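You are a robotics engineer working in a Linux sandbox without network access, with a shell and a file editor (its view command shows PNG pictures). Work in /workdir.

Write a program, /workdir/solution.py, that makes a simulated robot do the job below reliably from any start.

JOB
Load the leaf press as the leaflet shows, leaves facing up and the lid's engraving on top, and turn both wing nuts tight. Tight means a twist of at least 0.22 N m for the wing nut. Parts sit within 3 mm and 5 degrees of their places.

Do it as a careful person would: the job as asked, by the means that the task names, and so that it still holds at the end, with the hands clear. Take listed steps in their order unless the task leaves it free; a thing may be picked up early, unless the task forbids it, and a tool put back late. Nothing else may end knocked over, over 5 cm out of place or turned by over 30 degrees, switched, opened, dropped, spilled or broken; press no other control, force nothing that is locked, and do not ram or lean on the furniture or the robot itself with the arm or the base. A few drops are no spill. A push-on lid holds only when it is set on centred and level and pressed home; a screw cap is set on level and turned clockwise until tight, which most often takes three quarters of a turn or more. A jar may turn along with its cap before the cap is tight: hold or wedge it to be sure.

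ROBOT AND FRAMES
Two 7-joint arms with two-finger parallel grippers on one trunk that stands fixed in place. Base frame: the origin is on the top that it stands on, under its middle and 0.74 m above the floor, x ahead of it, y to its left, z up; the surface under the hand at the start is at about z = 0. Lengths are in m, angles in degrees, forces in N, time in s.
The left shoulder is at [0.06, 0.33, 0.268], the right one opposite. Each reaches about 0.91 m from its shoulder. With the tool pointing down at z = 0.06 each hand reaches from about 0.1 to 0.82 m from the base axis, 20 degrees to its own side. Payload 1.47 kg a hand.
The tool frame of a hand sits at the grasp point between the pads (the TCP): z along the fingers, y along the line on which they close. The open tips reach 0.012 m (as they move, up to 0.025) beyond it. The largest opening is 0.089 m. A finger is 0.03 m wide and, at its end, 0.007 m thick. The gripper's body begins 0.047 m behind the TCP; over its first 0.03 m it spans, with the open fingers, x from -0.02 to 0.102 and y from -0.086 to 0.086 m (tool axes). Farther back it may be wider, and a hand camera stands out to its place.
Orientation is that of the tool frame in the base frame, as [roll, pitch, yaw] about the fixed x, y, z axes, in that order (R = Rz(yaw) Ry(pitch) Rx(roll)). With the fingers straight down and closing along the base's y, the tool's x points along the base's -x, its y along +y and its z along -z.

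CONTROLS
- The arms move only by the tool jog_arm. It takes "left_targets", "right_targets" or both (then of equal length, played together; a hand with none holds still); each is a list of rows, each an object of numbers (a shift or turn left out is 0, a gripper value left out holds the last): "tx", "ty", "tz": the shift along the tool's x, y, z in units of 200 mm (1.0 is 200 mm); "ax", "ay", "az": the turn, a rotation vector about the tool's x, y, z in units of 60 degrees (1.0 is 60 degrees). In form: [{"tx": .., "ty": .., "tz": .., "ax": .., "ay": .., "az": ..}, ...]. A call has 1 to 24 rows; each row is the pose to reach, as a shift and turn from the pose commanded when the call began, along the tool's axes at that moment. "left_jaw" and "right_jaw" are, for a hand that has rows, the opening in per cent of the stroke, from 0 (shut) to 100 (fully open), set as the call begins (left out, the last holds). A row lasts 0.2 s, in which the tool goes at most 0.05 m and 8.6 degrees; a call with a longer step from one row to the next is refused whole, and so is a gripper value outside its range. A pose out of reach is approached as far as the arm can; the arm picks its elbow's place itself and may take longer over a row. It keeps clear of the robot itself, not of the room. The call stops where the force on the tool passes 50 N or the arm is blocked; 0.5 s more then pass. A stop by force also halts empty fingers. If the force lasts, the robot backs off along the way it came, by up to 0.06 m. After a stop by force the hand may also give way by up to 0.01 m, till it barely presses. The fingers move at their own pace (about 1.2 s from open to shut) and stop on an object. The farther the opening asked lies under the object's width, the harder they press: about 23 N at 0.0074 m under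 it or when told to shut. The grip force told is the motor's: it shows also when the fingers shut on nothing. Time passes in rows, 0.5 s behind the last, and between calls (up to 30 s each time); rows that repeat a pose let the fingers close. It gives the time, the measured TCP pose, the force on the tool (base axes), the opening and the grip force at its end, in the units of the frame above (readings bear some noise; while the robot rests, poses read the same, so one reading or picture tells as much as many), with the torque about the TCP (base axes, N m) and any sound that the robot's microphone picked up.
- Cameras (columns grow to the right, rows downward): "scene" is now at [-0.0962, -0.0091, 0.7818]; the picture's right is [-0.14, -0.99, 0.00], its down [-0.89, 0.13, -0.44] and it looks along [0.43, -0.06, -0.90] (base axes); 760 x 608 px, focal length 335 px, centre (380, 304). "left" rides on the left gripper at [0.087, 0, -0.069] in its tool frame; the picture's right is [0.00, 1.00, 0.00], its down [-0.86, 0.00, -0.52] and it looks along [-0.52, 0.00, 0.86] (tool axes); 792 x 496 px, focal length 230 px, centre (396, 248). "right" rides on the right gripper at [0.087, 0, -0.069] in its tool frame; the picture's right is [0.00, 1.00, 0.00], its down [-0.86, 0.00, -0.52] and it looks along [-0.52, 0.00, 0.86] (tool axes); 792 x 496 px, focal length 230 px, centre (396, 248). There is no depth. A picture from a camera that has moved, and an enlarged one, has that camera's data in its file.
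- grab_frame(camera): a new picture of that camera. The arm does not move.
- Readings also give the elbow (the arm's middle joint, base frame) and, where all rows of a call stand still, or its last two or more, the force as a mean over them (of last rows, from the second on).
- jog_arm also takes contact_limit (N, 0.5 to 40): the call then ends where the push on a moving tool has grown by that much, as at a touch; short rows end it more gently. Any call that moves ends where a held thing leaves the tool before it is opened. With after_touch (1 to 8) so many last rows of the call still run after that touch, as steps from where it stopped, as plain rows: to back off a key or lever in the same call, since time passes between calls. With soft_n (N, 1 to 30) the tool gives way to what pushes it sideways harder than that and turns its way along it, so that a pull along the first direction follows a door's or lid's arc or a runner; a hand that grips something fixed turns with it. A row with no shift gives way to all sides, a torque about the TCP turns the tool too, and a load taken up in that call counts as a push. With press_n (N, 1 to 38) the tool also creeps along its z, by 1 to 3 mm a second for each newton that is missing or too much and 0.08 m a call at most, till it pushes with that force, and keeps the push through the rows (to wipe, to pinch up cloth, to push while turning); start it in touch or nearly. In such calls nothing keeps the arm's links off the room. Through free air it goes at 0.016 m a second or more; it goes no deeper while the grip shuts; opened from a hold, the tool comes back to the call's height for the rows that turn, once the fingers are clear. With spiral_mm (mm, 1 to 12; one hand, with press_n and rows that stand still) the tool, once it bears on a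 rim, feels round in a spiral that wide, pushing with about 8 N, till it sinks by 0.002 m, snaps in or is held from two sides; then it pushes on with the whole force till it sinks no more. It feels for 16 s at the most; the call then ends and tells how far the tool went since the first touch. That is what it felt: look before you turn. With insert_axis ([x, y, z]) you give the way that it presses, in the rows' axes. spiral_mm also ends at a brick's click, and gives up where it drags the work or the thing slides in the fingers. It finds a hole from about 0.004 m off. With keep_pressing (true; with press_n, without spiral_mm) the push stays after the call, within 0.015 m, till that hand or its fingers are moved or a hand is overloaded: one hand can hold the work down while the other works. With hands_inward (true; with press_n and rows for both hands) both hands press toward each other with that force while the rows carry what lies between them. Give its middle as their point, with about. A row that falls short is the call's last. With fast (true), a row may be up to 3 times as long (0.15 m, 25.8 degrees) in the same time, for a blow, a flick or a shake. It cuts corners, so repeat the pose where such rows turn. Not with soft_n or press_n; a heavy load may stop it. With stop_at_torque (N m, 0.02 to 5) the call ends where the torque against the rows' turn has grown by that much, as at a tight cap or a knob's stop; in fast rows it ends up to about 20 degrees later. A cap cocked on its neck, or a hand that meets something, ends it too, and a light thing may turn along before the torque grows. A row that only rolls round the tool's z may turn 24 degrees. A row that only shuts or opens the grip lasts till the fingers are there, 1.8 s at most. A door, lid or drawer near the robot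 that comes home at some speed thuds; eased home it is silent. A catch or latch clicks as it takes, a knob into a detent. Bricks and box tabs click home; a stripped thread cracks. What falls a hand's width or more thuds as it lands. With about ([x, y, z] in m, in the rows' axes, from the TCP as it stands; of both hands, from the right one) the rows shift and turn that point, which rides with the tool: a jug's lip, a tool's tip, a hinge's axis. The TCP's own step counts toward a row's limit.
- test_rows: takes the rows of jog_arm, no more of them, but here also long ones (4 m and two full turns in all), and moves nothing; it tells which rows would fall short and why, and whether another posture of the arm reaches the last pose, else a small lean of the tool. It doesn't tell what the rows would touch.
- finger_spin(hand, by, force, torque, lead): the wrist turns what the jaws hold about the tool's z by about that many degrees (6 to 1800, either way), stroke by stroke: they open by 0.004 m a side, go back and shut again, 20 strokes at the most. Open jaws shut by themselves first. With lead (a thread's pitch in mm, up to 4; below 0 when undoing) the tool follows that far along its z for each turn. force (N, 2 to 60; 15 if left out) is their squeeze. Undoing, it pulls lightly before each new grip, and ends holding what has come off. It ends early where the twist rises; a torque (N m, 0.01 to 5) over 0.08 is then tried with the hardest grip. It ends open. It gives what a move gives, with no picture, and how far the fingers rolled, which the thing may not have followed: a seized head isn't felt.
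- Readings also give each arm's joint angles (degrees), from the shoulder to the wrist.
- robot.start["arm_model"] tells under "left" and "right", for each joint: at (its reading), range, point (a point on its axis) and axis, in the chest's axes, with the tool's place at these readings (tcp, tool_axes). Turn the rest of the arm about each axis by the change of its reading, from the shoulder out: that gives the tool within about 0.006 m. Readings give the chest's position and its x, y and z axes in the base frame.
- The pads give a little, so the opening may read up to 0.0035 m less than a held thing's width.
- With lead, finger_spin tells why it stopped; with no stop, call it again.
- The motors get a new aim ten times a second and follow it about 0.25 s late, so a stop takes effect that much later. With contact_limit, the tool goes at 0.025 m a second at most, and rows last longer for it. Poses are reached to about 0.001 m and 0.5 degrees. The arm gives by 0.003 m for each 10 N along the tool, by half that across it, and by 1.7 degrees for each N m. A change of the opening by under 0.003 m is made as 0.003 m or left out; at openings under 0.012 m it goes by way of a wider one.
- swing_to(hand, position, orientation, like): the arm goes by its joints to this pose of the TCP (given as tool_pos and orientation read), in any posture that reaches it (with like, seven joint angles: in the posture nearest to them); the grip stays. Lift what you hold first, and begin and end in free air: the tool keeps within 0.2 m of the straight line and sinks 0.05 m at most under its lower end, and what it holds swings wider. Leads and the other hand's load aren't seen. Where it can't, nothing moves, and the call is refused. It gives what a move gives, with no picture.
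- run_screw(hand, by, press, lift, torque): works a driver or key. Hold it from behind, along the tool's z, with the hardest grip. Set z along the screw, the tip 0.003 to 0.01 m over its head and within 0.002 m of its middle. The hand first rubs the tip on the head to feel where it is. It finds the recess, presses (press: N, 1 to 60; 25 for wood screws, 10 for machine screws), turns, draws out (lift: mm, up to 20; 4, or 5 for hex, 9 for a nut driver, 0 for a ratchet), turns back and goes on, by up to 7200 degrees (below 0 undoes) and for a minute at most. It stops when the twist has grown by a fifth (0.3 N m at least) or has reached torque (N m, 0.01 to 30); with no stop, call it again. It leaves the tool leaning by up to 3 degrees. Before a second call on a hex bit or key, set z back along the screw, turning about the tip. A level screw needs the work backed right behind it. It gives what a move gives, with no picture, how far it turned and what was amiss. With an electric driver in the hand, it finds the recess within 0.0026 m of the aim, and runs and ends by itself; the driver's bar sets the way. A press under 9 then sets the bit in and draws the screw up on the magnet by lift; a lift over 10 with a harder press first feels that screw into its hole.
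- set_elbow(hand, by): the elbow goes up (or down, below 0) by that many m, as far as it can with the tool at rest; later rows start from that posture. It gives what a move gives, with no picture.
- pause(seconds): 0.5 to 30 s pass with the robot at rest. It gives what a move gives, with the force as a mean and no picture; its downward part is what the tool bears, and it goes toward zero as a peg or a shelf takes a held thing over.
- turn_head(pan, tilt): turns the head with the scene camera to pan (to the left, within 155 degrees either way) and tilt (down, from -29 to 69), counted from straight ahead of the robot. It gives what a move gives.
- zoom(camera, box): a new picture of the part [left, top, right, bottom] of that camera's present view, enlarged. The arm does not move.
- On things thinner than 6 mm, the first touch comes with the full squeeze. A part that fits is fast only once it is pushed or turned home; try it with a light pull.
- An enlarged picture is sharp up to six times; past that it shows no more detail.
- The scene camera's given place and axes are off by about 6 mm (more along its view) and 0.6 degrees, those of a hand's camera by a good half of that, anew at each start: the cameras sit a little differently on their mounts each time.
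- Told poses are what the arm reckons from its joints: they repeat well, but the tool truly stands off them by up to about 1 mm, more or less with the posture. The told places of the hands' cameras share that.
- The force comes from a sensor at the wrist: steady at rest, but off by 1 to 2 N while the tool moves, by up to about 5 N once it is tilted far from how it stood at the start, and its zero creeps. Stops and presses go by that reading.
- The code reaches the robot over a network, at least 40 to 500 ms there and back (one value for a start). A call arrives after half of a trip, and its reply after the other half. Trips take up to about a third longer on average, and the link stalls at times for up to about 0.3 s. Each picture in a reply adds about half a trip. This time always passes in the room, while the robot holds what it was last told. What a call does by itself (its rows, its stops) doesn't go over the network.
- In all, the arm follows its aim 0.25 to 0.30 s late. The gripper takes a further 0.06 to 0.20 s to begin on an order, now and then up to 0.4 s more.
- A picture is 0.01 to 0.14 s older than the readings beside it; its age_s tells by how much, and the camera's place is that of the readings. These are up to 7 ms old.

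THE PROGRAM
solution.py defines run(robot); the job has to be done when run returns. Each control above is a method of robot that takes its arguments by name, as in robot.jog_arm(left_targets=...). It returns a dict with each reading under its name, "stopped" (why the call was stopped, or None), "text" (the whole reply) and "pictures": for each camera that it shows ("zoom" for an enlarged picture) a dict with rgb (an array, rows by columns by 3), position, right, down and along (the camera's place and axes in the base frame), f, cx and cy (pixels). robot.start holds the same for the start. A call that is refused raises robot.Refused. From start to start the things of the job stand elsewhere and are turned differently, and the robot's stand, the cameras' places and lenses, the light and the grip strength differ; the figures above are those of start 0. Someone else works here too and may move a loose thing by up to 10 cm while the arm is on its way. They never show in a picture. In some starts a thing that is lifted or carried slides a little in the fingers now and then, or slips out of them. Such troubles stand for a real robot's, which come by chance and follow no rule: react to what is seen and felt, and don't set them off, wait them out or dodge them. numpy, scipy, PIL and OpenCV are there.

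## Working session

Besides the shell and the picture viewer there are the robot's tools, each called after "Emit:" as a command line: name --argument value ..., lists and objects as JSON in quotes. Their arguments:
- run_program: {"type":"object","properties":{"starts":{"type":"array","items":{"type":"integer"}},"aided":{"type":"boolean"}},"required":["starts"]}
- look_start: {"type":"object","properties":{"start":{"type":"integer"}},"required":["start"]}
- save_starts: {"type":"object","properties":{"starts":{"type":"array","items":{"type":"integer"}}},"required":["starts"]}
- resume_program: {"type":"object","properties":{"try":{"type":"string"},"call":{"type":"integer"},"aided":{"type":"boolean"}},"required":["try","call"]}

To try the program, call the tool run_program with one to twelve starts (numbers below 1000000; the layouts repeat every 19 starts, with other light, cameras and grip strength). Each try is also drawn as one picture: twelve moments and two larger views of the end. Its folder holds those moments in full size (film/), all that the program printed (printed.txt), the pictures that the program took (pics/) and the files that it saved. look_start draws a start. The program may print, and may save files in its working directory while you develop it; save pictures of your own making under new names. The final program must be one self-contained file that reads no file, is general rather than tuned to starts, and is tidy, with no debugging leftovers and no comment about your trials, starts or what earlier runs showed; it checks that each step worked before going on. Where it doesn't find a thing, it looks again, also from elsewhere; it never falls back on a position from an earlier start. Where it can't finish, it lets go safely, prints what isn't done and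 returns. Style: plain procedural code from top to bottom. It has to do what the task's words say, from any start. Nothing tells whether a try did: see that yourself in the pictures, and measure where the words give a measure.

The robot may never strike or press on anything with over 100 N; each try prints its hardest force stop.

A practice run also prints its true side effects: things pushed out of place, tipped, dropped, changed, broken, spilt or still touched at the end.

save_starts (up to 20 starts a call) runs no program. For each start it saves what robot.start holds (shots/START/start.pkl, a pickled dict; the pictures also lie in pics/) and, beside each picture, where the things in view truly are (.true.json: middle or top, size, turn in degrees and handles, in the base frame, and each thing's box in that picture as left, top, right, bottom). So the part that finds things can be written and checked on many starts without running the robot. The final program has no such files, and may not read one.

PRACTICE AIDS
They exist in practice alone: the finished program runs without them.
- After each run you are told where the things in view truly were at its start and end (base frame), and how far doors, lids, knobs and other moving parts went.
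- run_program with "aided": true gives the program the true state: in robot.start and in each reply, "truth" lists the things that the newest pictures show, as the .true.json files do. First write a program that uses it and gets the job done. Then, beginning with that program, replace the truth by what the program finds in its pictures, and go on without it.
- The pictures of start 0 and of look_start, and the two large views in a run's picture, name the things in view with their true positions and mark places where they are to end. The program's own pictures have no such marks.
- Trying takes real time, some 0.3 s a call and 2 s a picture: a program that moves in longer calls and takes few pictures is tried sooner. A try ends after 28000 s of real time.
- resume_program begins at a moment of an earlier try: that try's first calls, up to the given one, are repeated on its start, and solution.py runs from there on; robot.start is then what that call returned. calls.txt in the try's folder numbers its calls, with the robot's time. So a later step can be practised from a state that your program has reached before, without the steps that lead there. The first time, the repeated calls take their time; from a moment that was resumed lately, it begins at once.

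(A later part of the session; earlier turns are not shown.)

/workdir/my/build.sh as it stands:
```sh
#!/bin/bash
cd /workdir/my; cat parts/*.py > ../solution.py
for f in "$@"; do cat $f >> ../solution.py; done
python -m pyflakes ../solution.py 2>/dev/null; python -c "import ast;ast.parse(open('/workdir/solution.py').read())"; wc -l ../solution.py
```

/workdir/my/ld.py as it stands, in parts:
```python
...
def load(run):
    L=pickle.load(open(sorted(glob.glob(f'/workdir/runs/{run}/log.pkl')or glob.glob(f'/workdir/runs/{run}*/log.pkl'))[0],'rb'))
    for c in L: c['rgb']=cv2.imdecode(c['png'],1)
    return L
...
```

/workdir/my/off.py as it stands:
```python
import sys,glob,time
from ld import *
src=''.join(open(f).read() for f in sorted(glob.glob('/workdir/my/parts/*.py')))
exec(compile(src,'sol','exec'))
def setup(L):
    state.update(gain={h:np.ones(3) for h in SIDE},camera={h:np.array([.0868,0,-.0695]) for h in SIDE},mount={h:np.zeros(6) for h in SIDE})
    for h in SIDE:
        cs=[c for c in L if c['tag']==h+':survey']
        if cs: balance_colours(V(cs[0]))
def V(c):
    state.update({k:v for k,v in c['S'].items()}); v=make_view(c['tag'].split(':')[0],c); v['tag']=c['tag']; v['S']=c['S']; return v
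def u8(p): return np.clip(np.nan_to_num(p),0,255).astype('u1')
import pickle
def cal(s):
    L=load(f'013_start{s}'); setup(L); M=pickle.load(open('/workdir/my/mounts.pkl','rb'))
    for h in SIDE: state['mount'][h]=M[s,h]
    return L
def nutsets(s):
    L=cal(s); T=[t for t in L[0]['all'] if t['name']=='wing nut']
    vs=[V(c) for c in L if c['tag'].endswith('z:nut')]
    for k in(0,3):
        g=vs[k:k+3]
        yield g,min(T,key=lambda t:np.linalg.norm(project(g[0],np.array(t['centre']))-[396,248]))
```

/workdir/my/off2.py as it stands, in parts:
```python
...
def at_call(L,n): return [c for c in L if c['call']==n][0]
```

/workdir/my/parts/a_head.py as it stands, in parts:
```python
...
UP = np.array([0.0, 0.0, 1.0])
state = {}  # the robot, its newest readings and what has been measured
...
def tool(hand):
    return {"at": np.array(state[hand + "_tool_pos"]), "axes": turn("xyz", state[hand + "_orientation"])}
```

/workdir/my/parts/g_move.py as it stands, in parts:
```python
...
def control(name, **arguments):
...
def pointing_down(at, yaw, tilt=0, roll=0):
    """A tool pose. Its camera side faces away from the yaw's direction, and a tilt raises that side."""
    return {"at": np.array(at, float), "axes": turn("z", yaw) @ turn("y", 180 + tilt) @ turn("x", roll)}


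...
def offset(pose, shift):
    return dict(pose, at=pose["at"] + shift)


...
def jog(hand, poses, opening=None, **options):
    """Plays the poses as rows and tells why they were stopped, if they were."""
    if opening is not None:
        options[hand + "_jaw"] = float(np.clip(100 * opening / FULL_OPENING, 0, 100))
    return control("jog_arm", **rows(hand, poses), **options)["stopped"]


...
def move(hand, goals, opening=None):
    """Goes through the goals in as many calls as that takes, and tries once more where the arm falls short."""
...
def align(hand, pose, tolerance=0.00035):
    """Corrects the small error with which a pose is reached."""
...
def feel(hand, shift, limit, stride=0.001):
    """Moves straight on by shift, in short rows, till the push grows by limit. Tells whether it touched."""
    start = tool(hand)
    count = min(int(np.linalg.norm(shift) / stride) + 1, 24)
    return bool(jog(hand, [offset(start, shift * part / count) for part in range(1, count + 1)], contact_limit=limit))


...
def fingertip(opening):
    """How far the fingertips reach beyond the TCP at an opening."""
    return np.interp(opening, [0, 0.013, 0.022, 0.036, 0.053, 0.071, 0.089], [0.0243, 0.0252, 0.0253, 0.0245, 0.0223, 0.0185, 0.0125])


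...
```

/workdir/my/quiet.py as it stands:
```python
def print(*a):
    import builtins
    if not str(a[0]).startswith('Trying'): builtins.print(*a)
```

```bash
cd /workdir/my; cat parts/a_head.py parts/b_pics.py parts/c_plates.py; cat dev.py drop.py quiet.py fn.sh
```

```text
"""Load the leaf press as its leaflet shows and turn both wing nuts tight."""
from contextlib import suppress
from itertools import product

import cv2
import numpy as np
from scipy.ndimage import gaussian_filter, gaussian_filter1d, maximum_filter
from scipy.optimize import least_squares
from scipy.spatial import KDTree
from scipy.spatial.transform import Rotation

LAYERS = ["felt", "red", "yellow", "green", "felt", "lid"]
THICK = {"base": 0.015, "felt": 0.006, "red": 0.005, "yellow": 0.005, "green": 0.005, "lid": 0.012}
LENGTH, WIDTH = 0.180, 0.054
BOLT_SPACING, BOLT_HEIGHT = 0.140, 0.064
BOARD_LENGTH, BOARD_WIDTH, BOARD_TOP, RISER_TOP = 0.615, 0.300, 0.009, 0.021
WASHER_SIZE, WASHER_THICK = 0.022, 0.004
NUT_SPAN, NUT_HEIGHT, HUB_RADIUS, HUB_HEIGHT = 0.0356, 0.019, 0.00665, 0.0094
NUT_LEANS = (0, 90, 117)  # how a nut rests: upright, on the side of its hub, or on its hub's rim and both wings
WING = np.array([(5.6, 2.6), (12, 4.3), (17.5, 10.9), (17.8, 12.2), (17.2, 17.2), (15.6, 19), (12, 19), (5.6, 9.4)]) / 1000
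SIDE = {"left": 1, "right": -1}
SHOULDER = {"left": np.array([0.06, 0.33]), "right": np.array([0.06, -0.33])}
FULL_OPENING, CARRY_HEIGHT = 0.089, 0.13
NUT_GRIP_HEIGHT = 0.0272  # of the TCP over an upright nut's middle: the fingertips stay just above the hub
NUT_OPENING = NUT_SPAN + 0.0105
PITCH, FREE_TURN = 0.001, 2160  # of the thread, and the degrees from the bolt's tip down to the washer
PRESS_DEPTH = 0.006  # aiming so far too low, the arm presses with about 10 N
SEATED, TIGHT = 0.15, 0.35  # N m
UP = np.array([0.0, 0.0, 1.0])

state = {}  # the robot, its newest readings and what has been measured


# ---------------------------------------------------------------- geometry

def turn(axes, angles):
    return Rotation.from_euler(axes, angles, degrees=True).as_matrix()


def heading(vector):
    return np.degrees(np.arctan2(vector[1], vector[0]))


def wrap(angle, period=360):
    return (angle + period / 2) % period - period / 2


def shifted(thing, step):
    """The thing shifted by step[:3] and turned about its own place by step[3:6], in base axes."""
    return dict(thing, at=thing["at"] + step[:3], axes=Rotation.from_rotvec(step[3:6]).as_matrix() @ thing["axes"])


def from_local(thing, points):
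    return thing["at"] + np.asarray(points) @ thing["axes"].T


def to_local(thing, points):
    return (np.asarray(points) - thing["at"]) @ thing["axes"]


def along_ray(eye, point, height):
    """Where the line of sight through a point comes to a height."""
    return eye + (point - eye) * (height - eye[2]) / (point[2] - eye[2])


def tool(hand):
    return {"at": np.array(state[hand + "_tool_pos"]), "axes": turn("xyz", state[hand + "_orientation"])}


# ---------------------------------------------------------------- pictures

def make_view(hand, picture):
    """A white-balanced picture with the camera's told place; state["mount"] holds the correction to that."""
    rgb = (picture["rgb"] * state["gain"][hand]).astype(np.float32)
    return {"rgb": rgb, "hand": hand, "f": picture["f"], "centre": np.array([picture["cx"], picture["cy"]]),
            "told_at": from_local(tool(hand), state["camera"][hand]),
            "told_axes": np.column_stack([picture["right"], picture["down"], picture["along"]])}


def camera(view, mount=None):
    mount = state["mount"][view["hand"]] if mount is None else mount
    return {"at": view["told_at"] + view["told_axes"] @ mount[:3],
            "axes": view["told_axes"] @ Rotation.from_rotvec(mount[3:]).as_matrix()}


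def project(view, points, mount=None):
    local = to_local(camera(view, mount), points)
    return view["centre"] + view["f"] * local[..., :2] / np.maximum(local[..., 2:], 1e-3)


def sample(view, pixels, past_fingers=False):
    """Colours at a 2-D array of pixel places; NaN outside the picture and where the fingers may be in the way."""
    spots = np.clip(pixels - 0.5, -9, 9999).astype(np.float32)
    colours = cv2.remap(view["rgb"], spots, None, cv2.INTER_LINEAR, borderValue=(np.nan,) * 3)
    if not past_fingers:
        colours[pixels[..., 1] - view["centre"][1] > 0.15 * view["f"]] = np.nan
    return colours


def grid(centre, half, step):
    """Level points round a centre, indexed [x, y]."""
    counts = np.round(np.broadcast_to(half, 2) / step).astype(int)
    x, y = np.meshgrid(*(np.arange(-n, n + 1) * step for n in counts), indexing="ij")
    return centre + np.stack([x, y, 0 * x], -1)


def top_view(views, points):
    """What the views show at a grid of points; later views lie over earlier ones."""
    picture = np.full(points.shape, np.nan, np.float32)
    for view in views:
        pixels = project(view, points)
        middle = np.array(points.shape[:2]) // 2
        shrink = np.linalg.norm(pixels[tuple(middle)] - pixels[tuple(middle + [0, 1])])
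        if shrink > 1.2:
            view = dict(view, rgb=cv2.GaussianBlur(view["rgb"], (0, 0), 0.45 * min(shrink, 12)))
        colours = sample(view, pixels)
        picture = np.where(np.isfinite(colours), colours, picture)
    return picture


def peaks(score, spacing, floor, count):
    """Indices of the highest local maxima, best first."""
    found = np.argwhere((score == maximum_filter(score, spacing)) & (score > floor))
    return [tuple(index) for index in found[np.argsort(-score[tuple(found.T)])][:count]]


# ---------------------------------------------------------------- the board and the plates: base, layers and lid

def ramp(value, low, high):
    return np.nan_to_num(np.clip((value - low) / (high - low), 0, 1))


def colour_masks(picture):
    """Soft masks of the colours that matter. The table, paler than the press, counts half as wood."""
    log = np.log(picture + 5)
    red, green, blue = np.moveaxis(log, -1, 0)
    masks = {"plain": ramp(np.ptp(log, axis=-1), 0.22, 0.12) * ramp(picture.max(-1), 45, 70),
             "teal": ramp(green - red, 0.1, 0.2) * ramp(blue - green, 0.3, 0.2) * ramp(blue - green, -0.2, -0.1),
             "red": ramp(red - green, 0.45, 0.6),
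             "yellow": ramp(green - blue, 0.5, 0.7) * ramp(red - green, 0.0, 0.08),
             "green": ramp(green - blue, 0.15, 0.3) * ramp(green - red, 0.05, 0.15)}
    leaves = np.maximum.reduce([masks["red"], masks["yellow"], masks["green"]])
    masks["paper"] = np.maximum(masks["plain"], cv2.dilate(leaves, np.ones((3, 3))))
    warm = (ramp(red - blue, 0.1, 0.2) + ramp(red - blue - state["table_warmth"], 0.05, 0.13)) / 2
    masks["wood"] = warm * (1 - leaves)
    return masks


def find_plates(views, centre, half):
    """The plates that lie about a centre, at about its height; of each kind the best match comes first."""
    step = 0.002
    points = grid(centre, half, step)
    picture = top_view(views, points)
    masks = dict(colour_masks(picture), light=np.nan_to_num(np.log(picture[..., 0] + 5)))
    shape, size = picture.shape[:2], int(np.hypot(*picture.shape[:2]))
    kinds = {"red": 0.22, "yellow": 0.22, "green": 0.22, "felt": 0.3, "lid": 0.2, "base": 0.17}
    best = {kind: np.zeros((2, *shape)) for kind in kinds}
    for yaw in range(0, 180, 3):
        warp = cv2.getRotationMatrix2D((shape[1] // 2, shape[0] // 2), -yaw, 1)
        warp[:, 2] += size // 2 - np.array(shape[::-1]) // 2
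        turned = {name: cv2.warpAffine(mask.astype(np.float32), warp, (size, size)) for name, mask in masks.items()}

        def means(name, box, offsets, axis=0):
            mean = cv2.blur(turned[name], (round(box[1] / step) | 1, round(box[0] / step) | 1))
            return [np.roll(mean, round(offset / step), axis) for offset in offsets]

        def leaves(name):
            return means(name, (0.014, 0.014), (-0.026, 0.026))

        def filled(name):
            inside = means(name, (0.032, 0.048), (-0.07, -0.035, 0, 0.035, 0.07))
            outside = means(name, (0.006, 0.05), (-0.098, 0.098)) + means(name, (0.17, 0.006), (-0.034, 0.034), 1)
            return np.min(inside, 0) - 0.5 * np.max(outside, 0) - 0.5 * np.mean(outside, 0)

        paper, wood = filled("paper"), filled("wood")
        face = np.min(means("light", (0.01, 0.04), (-0.056, 0.056)), 0)
        engraved = ramp(face - np.max(leaves("light"), 0), 0.1, 0.45)
        scores = {kind: paper * np.min(leaves(kind), 0) for kind in ("red", "yellow", "green")}
        scores.update(felt=paper * np.min(leaves("plain"), 0) * (face < np.log(185)),
                      lid=wood * engraved, base=wood * (1 - engraved))
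        for kind, score in scores.items():
            score = cv2.warpAffine(score.astype(np.float32), warp, shape[::-1], flags=cv2.WARP_INVERSE_MAP | cv2.INTER_LINEAR)
            best[kind][1][score > best[kind][0]] = yaw
            best[kind][0] = np.maximum(best[kind][0], score)
    plates = []
    for kind, floor in kinds.items():
        score, yaw = best[kind]
        for index in peaks(gaussian_filter(score, 0.8), 21, floor, 4):
            if not any(np.all(np.abs(to_local(other, points[index])[:2]) < (0.1, 0.02)) for other in plates):
                plates.append({"kind": kind, "at": points[index], "axes": turn("z", yaw[index]), "score": score[index]})
    return plates


def find_board(views):
    """The teal board, or None. What lies on it counts as board."""
    points = grid(np.array([0.3, -0.17, BOARD_TOP]), (0.26, 0.55), 0.002)
    teal = cv2.morphologyEx((colour_masks(top_view(views, points))["teal"] > 0.5).astype(np.uint8), cv2.MORPH_OPEN, np.ones((5, 5)))
    count, labels, stats, _ = cv2.connectedComponentsWithStats(teal)
    if count < 2:
        return None
    spots = points[labels == 1 + stats[1:, cv2.CC_STAT_AREA].argmax()]
    middle, size, yaw = cv2.minAreaRect(spots[:, :2].astype(np.float32))
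    if abs(max(size) - BOARD_LENGTH) > 0.04 or abs(min(size) - BOARD_WIDTH) > 0.025:
        return None
    board = {"at": np.array([*middle, BOARD_TOP]), "axes": turn("z", wrap(yaw, 90))}
    return fit_level(views[:1], board, outline(BOARD_WIDTH, BOARD_LENGTH), (0.006, 0.004))


def balance_colours(view):
    """Takes the brightest patches on the table for white paper, and notes how warm the table then looks."""
    picture = top_view([view], grid(np.array([0.3, -0.17, RISER_TOP]), (0.17, 0.5), 0.004)).reshape(-1, 3)
    picture = picture[np.isfinite(picture).all(1)]
    low, high = np.percentile(picture[:, 2], [94, 98])
    gain = 230 / np.median(picture[(picture[:, 2] >= low) & (picture[:, 2] <= high)], 0)
    state["gain"][view["hand"]] *= gain
    view["rgb"] *= gain
    warmth = np.log((picture[:, 0] * gain[0] + 5) / (picture[:, 2] * gain[2] + 5))
    state["table_warmth"] = np.median(warmth[warmth > 0.15])




# ======== development wrapper (not part of the program)
import pickle as _pk, time as _t, traceback as _tb
_L=open('trace.txt','w',buffering=1); _P=[]; _TR={}; _D=[0]; _N=[0]; _NOW=[0]
np.set_printoptions(precision=4,suppress=True,linewidth=200)
def _w(*a): _L.write(f"{_N[0]:4d} {_NOW[0]:6.1f} "+'  '*_D[0]+' '.join(map(str,a))+'\n')
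_C=open('calls2.txt','w',buffering=1)
class _Proxy:
    def __init__(s,r): s._r=r; s.start=r.start; s.Refused=r.Refused
    def __getattr__(s,n):
        def f(**k):
            _N[0]+=1
            try: r=getattr(s._r,n)(**k)
            except s._r.Refused as e: _w('REFUSED',n,e); raise
            _NOW[0]=r.get('time',_NOW[0])
            h=k.get('hand') or k.get('camera') or ('right' if 'right_targets' in k else 'left')
            if n in('grab_frame','zoom'):
                c=dict(list(r['pictures'].values())[0]); c['png']=cv2.imencode('.jpg',c.pop('rgb'),[1,96])[1]; c['tag']=h+':'+n; c['call']=_N[0]
                c['S']={k:v for k,v in state.items() if k.startswith(('left_','right_'))}; c['truth']=r.get('truth'); c['gain']=state['gain'][h].copy(); c['mount']=state['mount'][h].copy(); c['camera']=state['camera'][h]; c['tw']=state.get('table_warmth'); _P.append(c)
                if r.get('truth'): _TR['now']=r['truth']
            elif n=='test_rows': _C.write(f"{_N[0]} test {h} {r['text'][:200]}\n")
            else:
                snd=[l for l in r['text'].split('\n') if 'sound' in l or 'heard' in l]
                _C.write(f"{_N[0]} {r['time']} {n} {h} n{len(k.get(h+'_targets',[]))} { {a:b for a,b in k.items() if 'targets' not in a and n=='jog_arm'} } {np.round(np.array(r[h+'_tool_pos'])*1e3,1).tolist()} {r[h+'_orientation']} F{r[h+'_ft_force']} T{r[h+'_wrist_torque'][2]} o{r[h+'_opening']} g{r[h+'_gripper_force']} J{np.round(r[h+'_joint angles']).astype(int).tolist()} {r['stopped'] or ''} {snd or ''}\n")
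                if snd: _w('SOUND',snd)
                if r['stopped'] and 'contact_limit' not in k: _w('STOP',r['stopped'])
            return r
        return f
_NM={'base':'press base','nut':'wing nut','washer':'washer','lid':'lid','felt':'felt','red':'red leaf blotter','green':'green leaf blotter','yellow':'yellow leaf blotter'}
def _err(t):
    T=[u for u in _TR.get('now',[]) if _NM[t['kind']] in u['name']]
    s=f"{t['kind']} {np.round(t['at']*1e3,1)} yaw {heading(t['axes'][:,0]):.1f} lean {lean_of(t):.1f}"
    if not T: return s
    u=min(T,key=lambda u:np.hypot(*(u['centre'][:2]-t['at'][:2])))
    return s+f" | err {np.round((t['at']-u['centre'])[:2]*1e3,1)} yaw {wrap(heading(t['axes'][:,0])-u['yaw'],180):.1f} tilt {u['tilt']} z {u['foot_top_z']}"
def _hook(name,post=None,enter=True):
    f=globals()[name]
    def g(*a,**k):
        short=[x if isinstance(x,(str,int)) else x.get('kind','') if isinstance(x,dict) else '' for x in a]
        if enter: _w('>',name,*[x for x in short if x!=''])
        _D[0]+=enter
        try: r=f(*a,**k)
        except Trouble as e:
            if not getattr(e,'told',0): _w('!!',name,e); e.told=1
            raise
        finally: _D[0]-=enter
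        if post: 
            x=post(r,*a)
            if x: _w('=',name,x)
        return r
    globals()[name]=g
for _n in 'prepare load_layer load_washer load_nut move_plate move_nut start_nut run_down recover fetch_nut take_nut_on_bolt'.split(): _hook(_n)
for _n in 'stand_up tip_over pick_upright tighten'.split(): _hook(_n,lambda r,*a:str(r))
_hook('run_down',lambda r,*a:str(state['nuts_on']),False)
_hook('in_place',lambda r,v,p,*a:p['kind']+' '+str(r) if not r else '',False)
_hook('first_in_reach',lambda r,h,o,*a:'' if not o else f"{h} none of {len(o)}" if r is None else f"{h} cost {r.get('cost',0):.1f} crowd {crowding(r['poses'][-1]):.1f} of {len(o)}" if len(o)>100 else '',False)
_hook('find_wings',lambda r,*a:str(r),False)
_hook('fit_leaning',lambda r,vs,*a:f"{np.round(r['at']*1e3)} lean {lean_of(r):.0f} merit {[round(float(merit(v,r)),2) for v in vs]}",False)
_pu=pushes
def pushes(h,p):
    r=list(_pu(h,p)); _w('= pushes',h,len(r),{tuple(np.round(g['shift']*1e3).astype(int).tolist()):round(float(g['cost']),1) for g in sorted(r,key=lambda g:-g['cost'])}); return r
_hook('push_plate'); _hook('slide_press',lambda r,*a:str(r))
_hook('plan_plate_pick',lambda r,p:'' if r[1]['fair'] and r[1]['cost']<6 else f"{r[0]} fair {r[1]['fair']} cost {r[1]['cost']:.1f} o {r[1]['opening']:.3f}",False)
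_hook('examine',lambda r,t,h='?':h[0]+' '+_err(t),False)
_hook('calibrate',lambda r,*a:f"q {r:.2f} {np.round(state['mount'][a[0][0]['hand']][:3]*1e3,1)} mad {state['dbg'][1]*1e3:.2f}",False)
_hook('find_bolt',lambda r,v,near,*h:f"{None if r is None else np.round((r-near)[:2]*1e3,2)} s {state['dbg']:.2f}",False)
_hook('fit_nut',lambda r,*a:f"score {r['score']:.0f} "+_err(r),False)
#_hook('find_leaflet',lambda r,*a:f"{r['at']} {heading(r['axes'][:,0]):.1f} board {state['board']['at']} {heading(state['board']['axes'][:,0]):.1f}",False)
_hook('sightings',lambda r,v,k:k+' '+' '.join(f"{np.round(t['at']*1e3).astype(int).tolist()}:{t['score']:.2f}" for t in r[:5]),False)
_hook('measure_held_plate',lambda r,*a:f"{np.round(state['held']['at']*1e3,2)} {np.round(Rotation.from_matrix(state['held']['axes']@turn('y',180)).as_euler('xyz',degrees=True),2)}",False)
_hook('pick',lambda r,h,t,g:f"{h[0]} {t['kind']} {np.round(state['held']['at']*1e3,1)} yaw {yaw_of(tool(h)):.0f} lean {180-lean_of(tool(h)):.0f} o {state[h+'_opening']} g {state[h+'_gripper_force']}",False)
_hook('slip_over_bolts',lambda r,h,p:f"at {np.round((held_thing()['at']-p['at'])*1e3,1)}",False)
_hook('low_carry',lambda r,*a:f"{r:.3f}",False)
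_hook('washer_in_view',lambda r,h,p:f"{None if r is None else np.round((r['at']-p)*1e3,1)}",False)
_fo=fit_outline
_persist=persist
def persist(step,*a):
    _pk.dump({k:v for k,v in state.items() if k not in('robot','pictures','dbg')},open(f'state_{_N[0]}.pkl','wb'))
    return _persist(step,*a)
_T0=_t.time(); _CAP=[8,6000]; _TRB=[0]
class _Stop(Exception): pass
_recover=recover
def recover():
    _TRB[0]+=1
    if _TRB[0]>_CAP[0] or _t.time()-_T0>_CAP[1]: raise _Stop()
    return _recover()
_run=run
def run(robot):
    t0=_t.time()
    try: (globals().get('_main') or _run)(_Proxy(robot))
    except _Stop: _w('DEV CAP'); print('DEV CAP')
    except BaseException: _w(_tb.format_exc()); raise
    finally: _w('END real',round(_t.time()-t0),'cpu',round(_t.process_time())); _pk.dump(_P,open('log.pkl','wb'))

_DROP=[None]; _RNG=np.random.default_rng(int(_t.time()*1e3)%100000)
_travel=travel
def travel(hand,goal,opening=None,height=CARRY_HEIGHT):
    if state['held'] and _DROP[0]==state['held']['thing']['kind'] and _INLAY[0]:
        _DROP[0]=None
        poses=path(hand,route(hand,goal,height),0.02,15)
        if _RNG.random()<0.3:
            ahead=-turn('z',yaw_of(goal))[:,0]
            p=offset(goal,ahead*_RNG.uniform(0,0.04)+np.r_[_RNG.normal(0,0.004,2),-_RNG.uniform(0,0.01)]); _travel(hand,p); how='hover'; nxt=[p]*3
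        else:
            k=int(_RNG.integers(2,len(poses))); how=f'row {k}/{len(poses)}'
            move(hand,[poses[i] for i in range(0,k,2)]); nxt=(poses[k:k+3]+[poses[-1]]*3)[:3]
        try: jog(hand,path(hand,nxt)[:8],0.066)
        except Trouble: pass
        control('pause',seconds=1.0)
        _w('DROPPED',state['held']['thing']['kind'],how,np.round(held_thing()['at']*1e3))
        raise Trouble('dropped')
    return _travel(hand,goal,opening,height)
_INLAY=[0]
_pick=pick
def pick(hand,thing,grip):
    import sys
    r=_pick(hand,thing,grip); _INLAY[0]=sys._getframe(1).f_code.co_name=='lay_plate'; return r
_CAP[:]=[30,5400]
def _main(robot):
    begin(robot)
    try:
        persist(prepare,'left'); persist(prepare,'right')
        for n,k in enumerate(LAYERS,1):
            _DROP[0]=k; persist(load_layer,n)
        print('DONE')
    except Trouble as t: print('Stopped',t)

def print(*a):
    import builtins
    if not str(a[0]).startswith('Trying'): builtins.print(*a)
c () 
{ 
    awk -v a=$2 -v b=$3 '{n=$1+0; if ($1=="fit") {if(on) print} else {on=(n>=a&&n<=b); if(on&&$2!="test"&&$3!="pause") print}}' $1/calls2.txt | sed "s/jog_arm //; s/stopped in row/SIR/; s/(right hand): //; s/(left hand): //; s/the force on the tool changed.*/force/; s/'contact_limit'/cl/; s/\(_jaw': [0-9]*\)\.[0-9]*/\1/; s/, /,/g" | cut -c1-175
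}
t () 
{ 
    cut -c1-${4:-150} ${R:-021}_start$1/trace.txt | awk -v a=$2 -v b=$3 '$1>=a&&$1<=b' | grep -v "> recover" | sed 's/  */ /g'
}
```

```bash
cd /workdir/runs; . ../my/fn.sh; R=031; t 47 140 330 170 | head -70; cat ../my/t8.py; cat ../my/off2.py; ls 031_start47
```

```text
 146 224.9 = pick l felt [ 0.1 0. 16.6] yaw 90 lean 0 o 0.0499 g 2.3
 150 231.9 DROPPED felt hover [ 342. -107. 94.]
 150 231.9 !! load_layer dropped
 156 241.4 > load_layer 1
 164 247.5 = sightings felt [422, 84, 27]:0.97 [299, -107, 27]:0.94 [422, 65, 60]:0.82 [306, -113, 60]:0.73
 178 274.9 = fit_leaning [ 297. -108. 23.] lean 18 merit [2.0, 1.8, 1.23]
 178 274.9 = examine ? felt [ 297.2 -107.6 23.4] yaw 90.6 lean 18.3 | err [-1.8 -0.6] yaw -0.4 tilt 161 z [0.009, 0.032]
 178 274.9 > slide_press base felt
 178 274.9 = slide_press False
 178 274.9 > push_plate felt
 178 274.9 = pushes right 12 {(0, -36, 0): 14.8, (-24, 0, 0): 4.0}
 190 301.7 = examine ? felt [ 290.3 -107.5 15. ] yaw 90.2 lean 0.0 | err [-0.7 -0.5] yaw 0.2 tilt 180 z [0.009, 0.015]
 190 301.7 > slide_press base felt
 198 317.1 = pick r base [-1.2 0. 11.7] yaw -90 lean 0 o 0.0539 g 16.0
 201 321.2 = slide_press True
 206 326.4 = examine ? felt [ 283.4 -107.3 15. ] yaw 89.3 lean 0.0 | err [-0.6 -0.3] yaw 0.3 tilt 180 z [0.009, 0.015]
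 207 326.4 > move_plate felt right
 212 339.9 !! pick the fingers don't get down round the felt
 218 351.3 > load_layer 1
 222 357.9 = examine ? felt [ 283.3 -107.1 15. ] yaw 89.4 lean 0.0 | err [-0.7 -0.1] yaw 0.4 tilt 180 z [0.009, 0.015]
 228 361.9 = find_bolt [ 0.12 -0.12] s 0.78
 229 361.9 = find_bolt [0. 0.12] s 0.76
 229 361.9 = examine r base [ 353.1 -123.5 24. ] yaw 90.2 lean 0.0 | err [-0.9 -0.5] yaw 0.2 tilt 0 z [0.009, 0.073]
 234 372.9 !! pick the fingers don't get down round the felt
 239 382.5 > load_layer 1
 243 388.9 = examine ? felt [ 283.3 -107.3 15. ] yaw 89.4 lean 0.0 | err [-0.7 -0.3] yaw 0.4 tilt 180 z [0.009, 0.015]
 251 404.7 !! pick the fingers don't get down round the felt
 257 416.5 > load_layer 1
 261 423.2 = examine ? felt [ 283.5 -107.3 15. ] yaw 89.4 lean 0.0 | err [-0.5 -0.3] yaw 0.4 tilt 180 z [0.009, 0.015]
 262 423.2 = plan_plate_pick right fair True cost 6.7 o 0.061
 267 433.4 !! pick the fingers don't get down round the felt
 272 443.2 > load_layer 1
 276 449.6 = examine ? felt [ 283.2 -107.5 15. ] yaw 89.3 lean 0.0 | err [-0.8 -0.5] yaw 0.3 tilt 180 z [0.009, 0.015]
 282 459.8 !! pick the fingers don't get down round the felt
 287 469.3 > load_layer 1
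 291 476.0 = examine ? felt [ 283.4 -107.4 15. ] yaw 89.3 lean 0.0 | err [-0.6 -0.4] yaw 0.3 tilt 180 z [0.009, 0.015]
 298 487.6 !! pick the fingers don't get down round the felt
 303 497.1 > load_layer 1
 307 503.8 = examine ? felt [ 283.3 -106.8 15. ] yaw 89.4 lean 0.0 | err [-0.7 0.2] yaw 0.4 tilt 180 z [0.009, 0.015]
 314 515.5 !! pick the fingers don't get down round the felt
 314 515.5 END real 537 cpu 35
from off2 import *
ims=[]
for a in sys.argv[1:]:
    r,n=a.split(':'); L=load(r); c=[c for c in L if c['call']<=int(n)][-1]; ims.append(c['rgb'])
mont(ims,2,sc=0.8)
from off import *
def VV(c):
    h=c['tag'].split(':')[0]
    state.setdefault('gain',{}); state.setdefault('mount',{}); state.setdefault('camera',{})
    state['gain'][h]=c['gain']; state['mount'][h]=c['mount']; state['camera'][h]=c['camera']; state['table_warmth']=c['tw']
    return V(c)
def at_call(L,n): return [c for c in L if c['call']==n][0]
calls.txt
calls2.txt
film
film.png
log.pkl
pics
printed.txt
solution.py
state_0.pkl
state_26.pkl
state_51.pkl
trace.txt
```

```bash
cd /workdir/my; python t43.py 031; cat mkres.py
```

```text
38 174 felt hover | al 11 ac 39 yaw 0 tilt 158 z [9, 35] | slide_press base felt; push_plate felt; slide_press base felt; move_plate felt right; no place for the felt  
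38 340 red row 3/17 | al 212 ac 21 yaw 3 tilt 0 z [21, 26] |  
38 417 yellow row 4/17 | al 214 ac 83 yaw 1 tilt 0 z [21, 26] | the left arm was stopp; slide_press base yello; move_plate yellow righ; move_plate base right 
38 590 green row 14/17 | al 52 ac 39 yaw -1 tilt 49 z [9, 53] | slide_press base green; move_plate green right 
38 718 felt row 4/17 | al 211 ac 117 yaw 0 tilt 0 z [21, 27] |  
38 789 lid row 15/17 | al 30 ac 0 yaw 0 tilt 10 z [51, 94] | move_plate lid right 
39 113 felt hover | al 22 ac 5 yaw -2 tilt 21 z [24, 95] | move_plate felt right 
39 235 red hover | al 8 ac 48 yaw -1 tilt 154 z [9, 37] | can't find the red; can't find the red; can't find the red; can't find the red; can't find the red FAIL
40 277 felt row 5/21 | al 203 ac 124 yaw -22 tilt 0 z [21, 27] |  
40 351 red row 11/17 | al 118 ac 19 yaw 14 tilt 6 z [17, 42] | move_plate red right 
40 459 yellow row 11/18 | al 100 ac 54 yaw 5 tilt 43 z [9, 50] | slide_press base yello; push_plate yellow; push_plate yellow; push_plate yellow; the yellow doesn't com FAIL
40 944 green hover | al 26 ac 6 yaw 1 tilt 15 z [40, 90] | move_plate green right 
40 1079 felt hover | al 19 ac 8 yaw 0 tilt 57 z [45, 94] | slide_press base felt; push_plate felt; neither hand can get a; slide_press base felt; push_plate felt FAIL
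43 106 felt row 8/17 | al 182 ac 75 yaw 0 tilt 17 z [9, 30] | push_plate felt; push_plate felt; push_plate felt; push_plate felt; the felt doesn't come  
43 280 red row 6/23 | al 211 ac 10 yaw 2 tilt 0 z [21, 26] |  
43 359 yellow row 17/18 | al 29 ac 0 yaw 1 tilt 17 z [35, 93] | move_plate yellow righ 
43 483 green row 13/24 | al 136 ac 41 yaw 76 tilt 10 z [9, 30] | move_plate green right 
43 580 felt hover | al 20 ac 0 yaw 0 tilt 0 z [73, 79] | move_plate felt right 
43 711 lid row 12/17 | al 113 ac 7 yaw -3 tilt 28 z [9, 106] | move_plate lid right 
46 111 felt hover | al 25 ac 1 yaw 0 tilt 22 z [24, 96] | move_plate felt right 
46 226 red row 7/21 | al 197 ac 11 yaw 30 tilt 0 z [21, 26] |  
46 309 yellow row 4/19 | al 173 ac 178 yaw 11 tilt 0 z [21, 26] |  
46 390 green hover | al 0 ac 0 yaw 0 tilt 14 z [40, 85] | move_plate green right 
46 518 felt row 7/16 | al 164 ac 14 yaw 7 tilt 8 z [21, 53] | move_plate felt left 
46 638 lid row 12/17 | al 89 ac 40 yaw -6 tilt 65 z [9, 63] | slide_press base lid; move_plate lid right; the right arm was stop; move_plate base right 
47 150 felt hover | al 17 ac 45 yaw 1 tilt 161 z [9, 32] | slide_press base felt; push_plate felt; slide_press base felt; move_plate felt right; the fingers don't get  FAIL
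50 157 felt row 6/20 | al 194 ac 111 yaw -1 tilt 0 z [21, 27] |  
50 236 red row 15/17 | al 28 ac 0 yaw 1 tilt 19 z [30, 95] | move_plate red right 
50 362 yellow hover | al 0 ac 43 yaw 0 tilt 145 z [9, 44] | can't find the yellow; can't find the yellow; can't find the yellow; can't find the yellow; can't find the yellow FAIL
52 126 felt row 16/20 | al 26 ac 28 yaw -3 tilt 4 z [22, 32] | move_plate felt right 
52 252 red hover | al 21 ac 53 yaw 0 tilt 157 z [9, 35] | can't find the red; can't find the red; can't find the red; can't find the red; can't find the red FAIL
53 178 felt row 5/20 | al 190 ac 69 yaw 0 tilt 0 z [21, 27] | the left arm was stopp 
53 300 red row 12/17 | al 84 ac 14 yaw 0 tilt 62 z [29, 81] | the red isn't where it; the red isn't where it; the red isn't where it; the red isn't where it; the red isn't where it FAIL
54 165 felt row 4/20 | al 212 ac 98 yaw 1 tilt 0 z [21, 27] |  
54 245 red row 5/17 | al 202 ac 0 yaw 0 tilt 0 z [21, 26] |  
54 330 yellow row 5/18 | al 204 ac 96 yaw 1 tilt 0 z [21, 26] |  
54 422 green hover | al 16 ac 9 yaw 0 tilt 63 z [40, 90] | the green isn't where ; the green isn't where ; the green isn't where ; the green isn't where ; the green isn't where  FAIL
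55 136 felt row 19/21 | al 45 ac 11 yaw -13 tilt 64 z [24, 77] | the felt isn't where i; the felt isn't where i; the felt isn't where i; the felt isn't where i; the felt isn't where i FAIL
56 167 felt hover | al 19 ac 41 yaw 1 tilt 159 z [9, 35] | slide_press base felt; push_plate felt; slide_press base felt; move_plate felt right; no place for the felt  FAIL
56 348 red row 16/29 | al 192 ac 62 yaw 63 tilt 3 z [20, 36] | the right arm was stop; slide_press base red; move_plate red right; move_plate base right 
56 541 yellow row 4/18 | al 212 ac 117 yaw -1 tilt 0 z [21, 26] |  
56 616 green row 13/28 | al 253 ac 28 yaw 30 tilt 0 z [21, 26] |  
56 696 felt row 12/16 | al 0 ac 0 yaw 0 tilt 180 z [24, 30] | move_plate felt right 
56 805 lid row 16/17 | al 28 ac 2 yaw 1 tilt 10 z [51, 94] | move_plate lid right 
import sys,base64,zlib
run,call,steps=sys.argv[1],int(sys.argv[2]),sys.argv[3]
b=base64.b64encode(zlib.compress(open(f'/workdir/runs/{run}/state_{call}.pkl','rb').read())).decode()
open('res.py','w').write(f'''
def _main(robot):
    import base64,zlib
    state.update(_pk.loads(zlib.decompress(base64.b64decode("{b}"))))
    state.update(robot.start,robot=robot); _N[0]={call}; state['nuts_on']=dict(state['nuts_on'] or {{}})
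    try:
        for step,arg in [{steps}]: persist(step,arg)
        print("DONE")
    except Trouble as t: print("Stopped",t)
    recover(); park("left"); park("right")
''')
```

```bash
cd /workdir/runs; . ../my/fn.sh; c 031_start47 207 213; c 031_start47 229 235;  c 031_start47 261 268; cd ../my; python t8.py 031_start47:206 031_start47:222 031_start47:232 031_start47:265
```

```text
208 332.6 right n24 {'right_jaw': 76} [283.4,-127.0,130.9] [179.9,0.1,-90.5] F[0.3,0.2,-0.3] T-0.03 o0.0676 g0.1 J[5,-31,38,157,24,51,114]  
211 338.5 right n3 {cl: 6} [283.7,-127.9,37.4] [-179.7,-0.1,-91.0] F[0.3,0.1,-0.3] T-0.03 o0.0676 g0.1 J[-3,-10,49,163,18,25,120]  
212 339.9 right n12 {cl: 3} [283.3,-127.9,34.9] [-179.7,-0.1,-91.0] F[0.0,-0.1,-0.4] T-0.02 o0.0676 g0.0 J[-3,-10,50,163,18,24,121] SIR 4 force
213 340.6 right n1 {'right_jaw': 75} [283.4,-127.8,35.0] [-179.7,-0.1,-91.0] F[-0.2,0.1,-0.3] T-0.03 o0.0676 g0.0 J[-3,-10,50,163,18,24,121]  
230 365.4 right n9 {'right_jaw': 76} [283.1,-106.8,130.2] [180.0,0.0,89.0] F[0.1,0.4,-0.3] T-0.02 o0.0676 g0.1 J[32,-22,14,156,7,46,-50]  
233 371.2 right n3 {cl: 6} [283.4,-107.0,37.9] [180.0,0.1,89.5] F[0.5,0.0,-0.1] T-0.02 o0.0676 g0.0 J[30,-5,16,160,3,25,-47]  
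234 372.9 right n12 {cl: 3} [283.5,-106.9,35.0] [180.0,0.1,89.5] F[0.3,-0.1,-0.1] T-0.03 o0.0676 g0.1 J[30,-4,16,160,3,24,-46] SIR 6 force
235 373.7 right n1 {'right_jaw': 75} [283.6,-106.8,35.0] [180.0,0.0,89.5] F[0.0,-0.2,0.3] T-0.03 o0.0676 g0.0 J[30,-4,16,160,3,24,-47]  
263 426.2 right n8 {'right_jaw': 68} [283.8,-67.3,129.2] [-179.8,0.1,89.2] F[0.1,0.3,-0.2] T-0.04 o0.0605 g0.0 J[32,-16,18,150,7,45,-45]  
266 432.0 right n3 {cl: 6} [284.5,-67.3,37.9] [-179.8,0.2,89.1] F[-0.1,0.0,-0.6] T-0.03 o0.0605 g0.0 J[30,0,20,154,0,26,-40]  
267 433.4 right n11 {cl: 3} [284.6,-66.8,36.7] [-179.9,0.1,89.1] F[0.0,0.2,0.2] T-0.04 o0.0605 g0.1 J[30,0,20,154,0,25,-39] SIR 4 force
268 434.2 right n1 {'right_jaw': 67} [284.6,-66.8,36.7] [-179.9,0.1,89.1] F[-0.1,0.1,0.4] T-0.05 o0.0605 g0.1 J[30,0,20,154,0,25,-39]  
```

View /workdir/my/m.png

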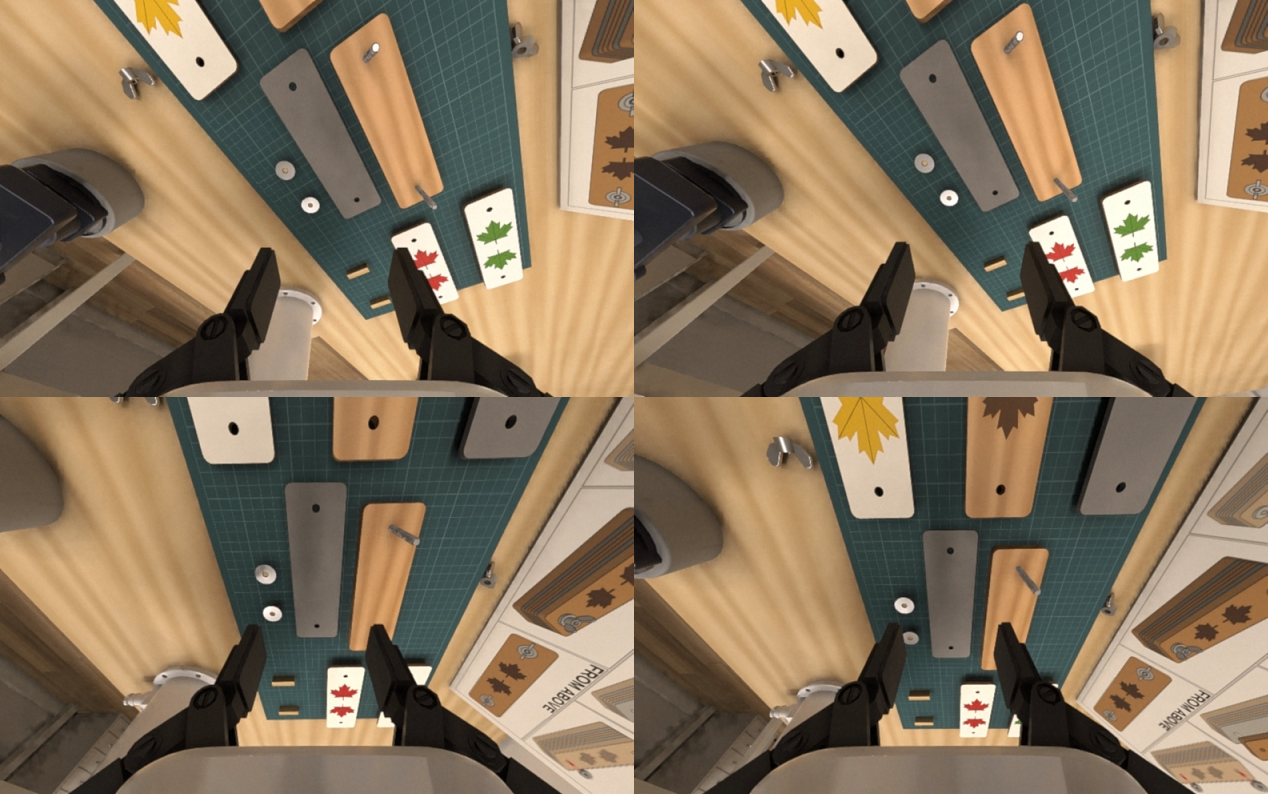

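```bash
cd /workdir/runs; . ../my/fn.sh; c 031_start47 191 205; c 031_start47 248 252;  c 031_start47 278 283; c 031_start47 294 299; c 031_start47 310 315; grep -n "^234\|^ *234" 031_start47/calls.txt | cut -c1-900; cd ../my; python - <<'E'
from off2 import *
L=load('031_start47'); c=at_call(L,232)
for t in c['truth']: print({k:(np.round(v,4).tolist() if not isinstance(v,(str,dict)) else v) for k,v in t.items() if k in('name','centre','size','yaw','tilt','foot_top_z')})
E
```

```text
192 305.2 right n9 {'right_jaw': 76} [345.1,-123.6,129.5] [-179.6,0.2,90.2] F[0.1,0.0,-0.2] T-0.03 o0.0679 g0.1 J[40,-14,-4,149,-1,45,-53]  
195 310.8 right n3 {cl: 6} [344.4,-122.5,44.2] [179.9,-0.1,90.2] F[0.0,0.0,-0.7] T-0.01 o0.0679 g0.2 J[40,0,-4,153,0,27,-54]  
196 313.8 right n12 {cl: 3} [344.5,-122.5,33.5] [179.9,-0.1,90.2] F[0.7,0.0,1.3] T-0.02 o0.0679 g0.4 J[40,2,-4,153,0,25,-54]  
197 315.9 right n1 {'right_jaw': 57} [344.2,-121.9,35.7] [-179.6,-0.1,90.2] F[-1.8,-1.6,8.1] T-0.03 o0.0539 g16.4 J[40,2,-4,153,1,26,-55]  
199 318.8 right n14 {cl: 12} [353.6,-121.8,35.2] [-179.8,-0.1,90.2] F[1.9,-1.4,2.5] T-0.06 o0.0539 g16.2 J[39,3,-4,152,1,26,-56] SIR 6 force
200 320.0 right n1 {'right_jaw': 76} [352.1,-122.7,32.8] [179.8,-0.3,90.2] F[-0.2,0.0,-0.6] T-0.03 o0.0676 g0.1 J[39,3,-4,152,1,24,-56]  
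201 321.2 right n3 {} [352.0,-122.9,62.9] [179.8,-0.4,90.2] F[-0.1,0.0,0.1] T-0.02 o0.0676 g0.0 J[39,-3,-4,152,0,30,-55]  
203 322.8 right n4 {} [352.4,-122.1,129.9] [179.8,-0.4,90.2] F[0.2,0.0,0.0] T-0.02 o0.0676 g0.0 J[38,-13,-3,148,-1,44,-54]  
204 325.0 right n8 {} [272.0,-139.7,175.7] [-179.9,0.3,60.0] F[0.0,0.1,0.1] T-0.03 o0.0676 g0.0 J[36,-34,5,156,4,58,-21]  
250 403.1 right n3 {cl: 6} [283.0,-147.2,38.1] [179.8,0.4,-90.6] F[0.0,0.3,0.2] T-0.03 o0.0676 g0.1 J[23,-10,18,166,9,24,123]  
251 404.7 right n12 {cl: 3} [283.3,-147.1,35.1] [179.9,0.4,-90.6] F[-0.2,0.1,-0.2] T-0.03 o0.0676 g0.0 J[23,-10,19,166,9,23,124] SIR 5 force
252 405.5 right n1 {'right_jaw': 75} [283.3,-147.1,35.1] [179.9,0.4,-90.6] F[-0.4,0.2,0.2] T-0.04 o0.0676 g0.0 J[23,-10,19,166,9,23,124]  
278 452.3 right n7 {'right_jaw': 68} [283.3,-107.0,129.6] [-180.0,0.2,88.9] F[0.1,0.3,-0.4] T-0.03 o0.0605 g0.0 J[32,-22,14,156,7,46,-49]  
281 458.3 right n3 {cl: 6} [283.0,-107.5,38.3] [-180.0,-0.2,89.4] F[0.2,0.1,-0.2] T-0.05 o0.0605 g0.1 J[30,-5,15,161,4,24,-47]  
282 459.8 right n11 {cl: 3} [283.4,-106.9,36.6] [179.9,-0.2,89.3] F[0.1,-0.1,0.1] T-0.04 o0.0605 g0.0 J[30,-5,15,161,3,24,-47] SIR 4 force
283 460.6 right n1 {'right_jaw': 67} [283.5,-106.9,36.6] [179.9,-0.2,89.3] F[-0.2,-0.4,0.7] T-0.04 o0.0605 g0.0 J[30,-5,15,161,3,24,-47]  
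296 484.6 right n3 {cl: 6} [284.5,-107.5,38.1] [179.9,0.3,89.2] F[0.0,-0.1,0.0] T-0.04 o0.0605 g0.0 J[30,-5,15,160,2,25,-46]  
297 486.2 right n5 {} [283.3,-107.5,38.1] [179.8,-0.2,89.2] F[0.1,0.0,0.1] T-0.04 o0.0605 g0.0 J[31,-5,15,161,3,24,-47]  
298 487.6 right n11 {cl: 3} [283.5,-107.3,36.3] [179.8,-0.2,89.2] F[-0.3,-0.3,-0.1] T-0.04 o0.0605 g0.1 J[31,-5,15,161,3,24,-46] SIR 4 force
299 488.4 right n1 {'right_jaw': 67} [283.5,-107.2,36.3] [179.8,-0.2,89.2] F[-0.4,0.0,0.1] T-0.03 o0.0605 g0.0 J[31,-5,15,161,3,24,-46]  
312 512.6 right n3 {cl: 6} [282.1,-106.4,38.3] [-179.8,-0.2,89.2] F[-0.1,0.2,-0.4] T-0.03 o0.0605 g0.0 J[30,-5,16,160,4,25,-47]  
313 514.2 right n5 {} [284.1,-106.6,38.4] [-179.8,-0.2,89.2] F[0.0,0.4,-0.4] T-0.02 o0.0605 g0.1 J[30,-5,16,160,4,25,-47]  
314 515.5 right n11 {cl: 3} [284.0,-106.9,36.9] [-179.9,-0.2,89.2] F[-0.3,-0.4,0.5] T-0.04 o0.0605 g0.0 J[30,-5,16,160,4,24,-47] SIR 3 force
234:234 372.9 s jog_arm
{'name': 'press base', 'centre': [0.354, -0.123, 0.041], 'size': [0.18, 0.054, 0.064], 'yaw': -90.0, 'tilt': 0, 'foot_top_z': [0.009, 0.073]}
{'name': 'felt pad', 'centre': [0.423, 0.087, 0.024], 'size': [0.18, 0.054, 0.006], 'yaw': -90.0, 'tilt': 0, 'foot_top_z': [0.021, 0.027]}
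{'name': 'red leaf blotter', 'centre': [0.325, -0.337, 0.024], 'size': [0.18, 0.054, 0.005], 'yaw': -90.0, 'tilt': 0, 'foot_top_z': [0.021, 0.026]}
{'name': 'yellow leaf blotter', 'centre': [0.227, 0.087, 0.024], 'size': [0.18, 0.054, 0.005], 'yaw': -90.0, 'tilt': 0, 'foot_top_z': [0.021, 0.026]}
{'name': 'green leaf blotter', 'centre': [0.423, -0.337, 0.024], 'size': [0.18, 0.054, 0.005], 'yaw': -90.0, 'tilt': 0, 'foot_top_z': [0.021, 0.026]}
{'name': 'felt pad', 'centre': [0.284, -0.107, 0.012], 'size': [0.18, 0.054, 0.006], 'yaw': -91.0, 'tilt': 180, 'foot_top_z': [0.009, 0.015]}
{'name': 'press lid', 'centre': [0.325, 0.087, 0.027], 'size': [0.18, 0.054, 0.012], 'yaw': -90.0, 'tilt': 0, 'foot_top_z': [0.021, 0.033]}
{'name': 'steel washer', 'centre': [0.23, -0.099, 0.02], 'size': [0.022, 0.022, 0.004], 'yaw': -90.0, 'tilt': 0, 'foot_top_z': [0.018, 0.022]}
{'name': 'steel washer', 'centre': [0.23, -0.151, 0.02], 'size': [0.022, 0.022, 0.004], 'yaw': -90.0, 'tilt': 0, 'foot_top_z': [0.018, 0.022]}
{'name': 'wing nut', 'centre': [0.151, 0.045, 0.007], 'size': [0.036, 0.014, 0.019], 'yaw': -4.0, 'tilt': 90, 'foot_top_z': [0.0, 0.014]}
{'name': 'wing nut', 'centre': [0.486, -0.114, 0.007], 'size': [0.036, 0.014, 0.019], 'yaw': 118.0, 'tilt': 128, 'foot_top_z': [-0.004, 0.018]}
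{'name': 'teal project board', 'centre': [0.325, -0.125, 0.011], 'size': [0.615, 0.3, 0.021], 'yaw': -90.0, 'tilt': 0, 'foot_top_z': [0.0, 0.021]}
{'name': 'iron chase', 'centre': [0.335, 0.41, 0.023], 'size': [0.168, 0.168, 0.029], 'yaw': -90.0, 'tilt': 0, 'foot_top_z': [0.009, 0.038]}
{'name': 'leaf press leaflet', 'centre': [0.614, -0.125, 0.133], 'size': [0.42, 0.193, 0.265], 'yaw': -90.0, 'tilt': 0, 'foot_top_z': [0.0, 0.265]}
{'name': 'locking bar', 'centre': [0.207, 0.41, 0.023], 'size': [0.024, 0.162, 0.028], 'yaw': 0.0, 'tilt': 0, 'foot_top_z': [0.009, 0.037]}
{'name': 'blue project board', 'centre': [0.325, 0.41, 0.005], 'size': [0.44, 0.3, 0.009], 'yaw': -90.0, 'tilt': 0, 'foot_top_z': [0.0, 0.009]}
```

```bash
cd /workdir/my; cat > exp.py <<'E'
def _main(robot):
    import base64,zlib
    state.update(robot.start,robot=robot); h='right'
    feel(h,-0.005*UP,8); r=control('pause',seconds=1); print(r['right_tool_pos'],r['right_ft_force'],r['right_wrist_torque'])
    jog(h,[offset(tool(h),-0.002*UP)]*3); r=control('pause',seconds=1); print(r['right_tool_pos'],r['right_ft_force'],r['right_wrist_torque'])
    move(h,[offset(tool(h),0.04*UP)])
    for o in (0.068,0.03):
      for d in (4,6,7,8,9,10,11,12,14,16):
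        p=pointing_down([0.3531+0.027+d/1000+o/2,-0.15,0.024+fingertip(o)+0.003],90)
        move(h,[offset(tool(h),UP*(0.06-tool(h)['at'][2])),dict(p,at=np.r_[p['at'][:2],0.06]),p],o); align(h,p)
        t=feel(h,-0.021*UP,3); r=control('pause',seconds=0.5)
        print(o,r['right_opening'],d,t,np.round((tool(h)['at'][0]-0.3801-r['right_opening']/2)*1e3,1),'tip z',round((tool(h)['at'][2]-fingertip(o))*1e3,1),r['right_ft_force'])
    move(h,[offset(tool(h),0.08*UP)])
E
./build.sh dev.py exp.py
```

```text
2041 ../solution.py
```

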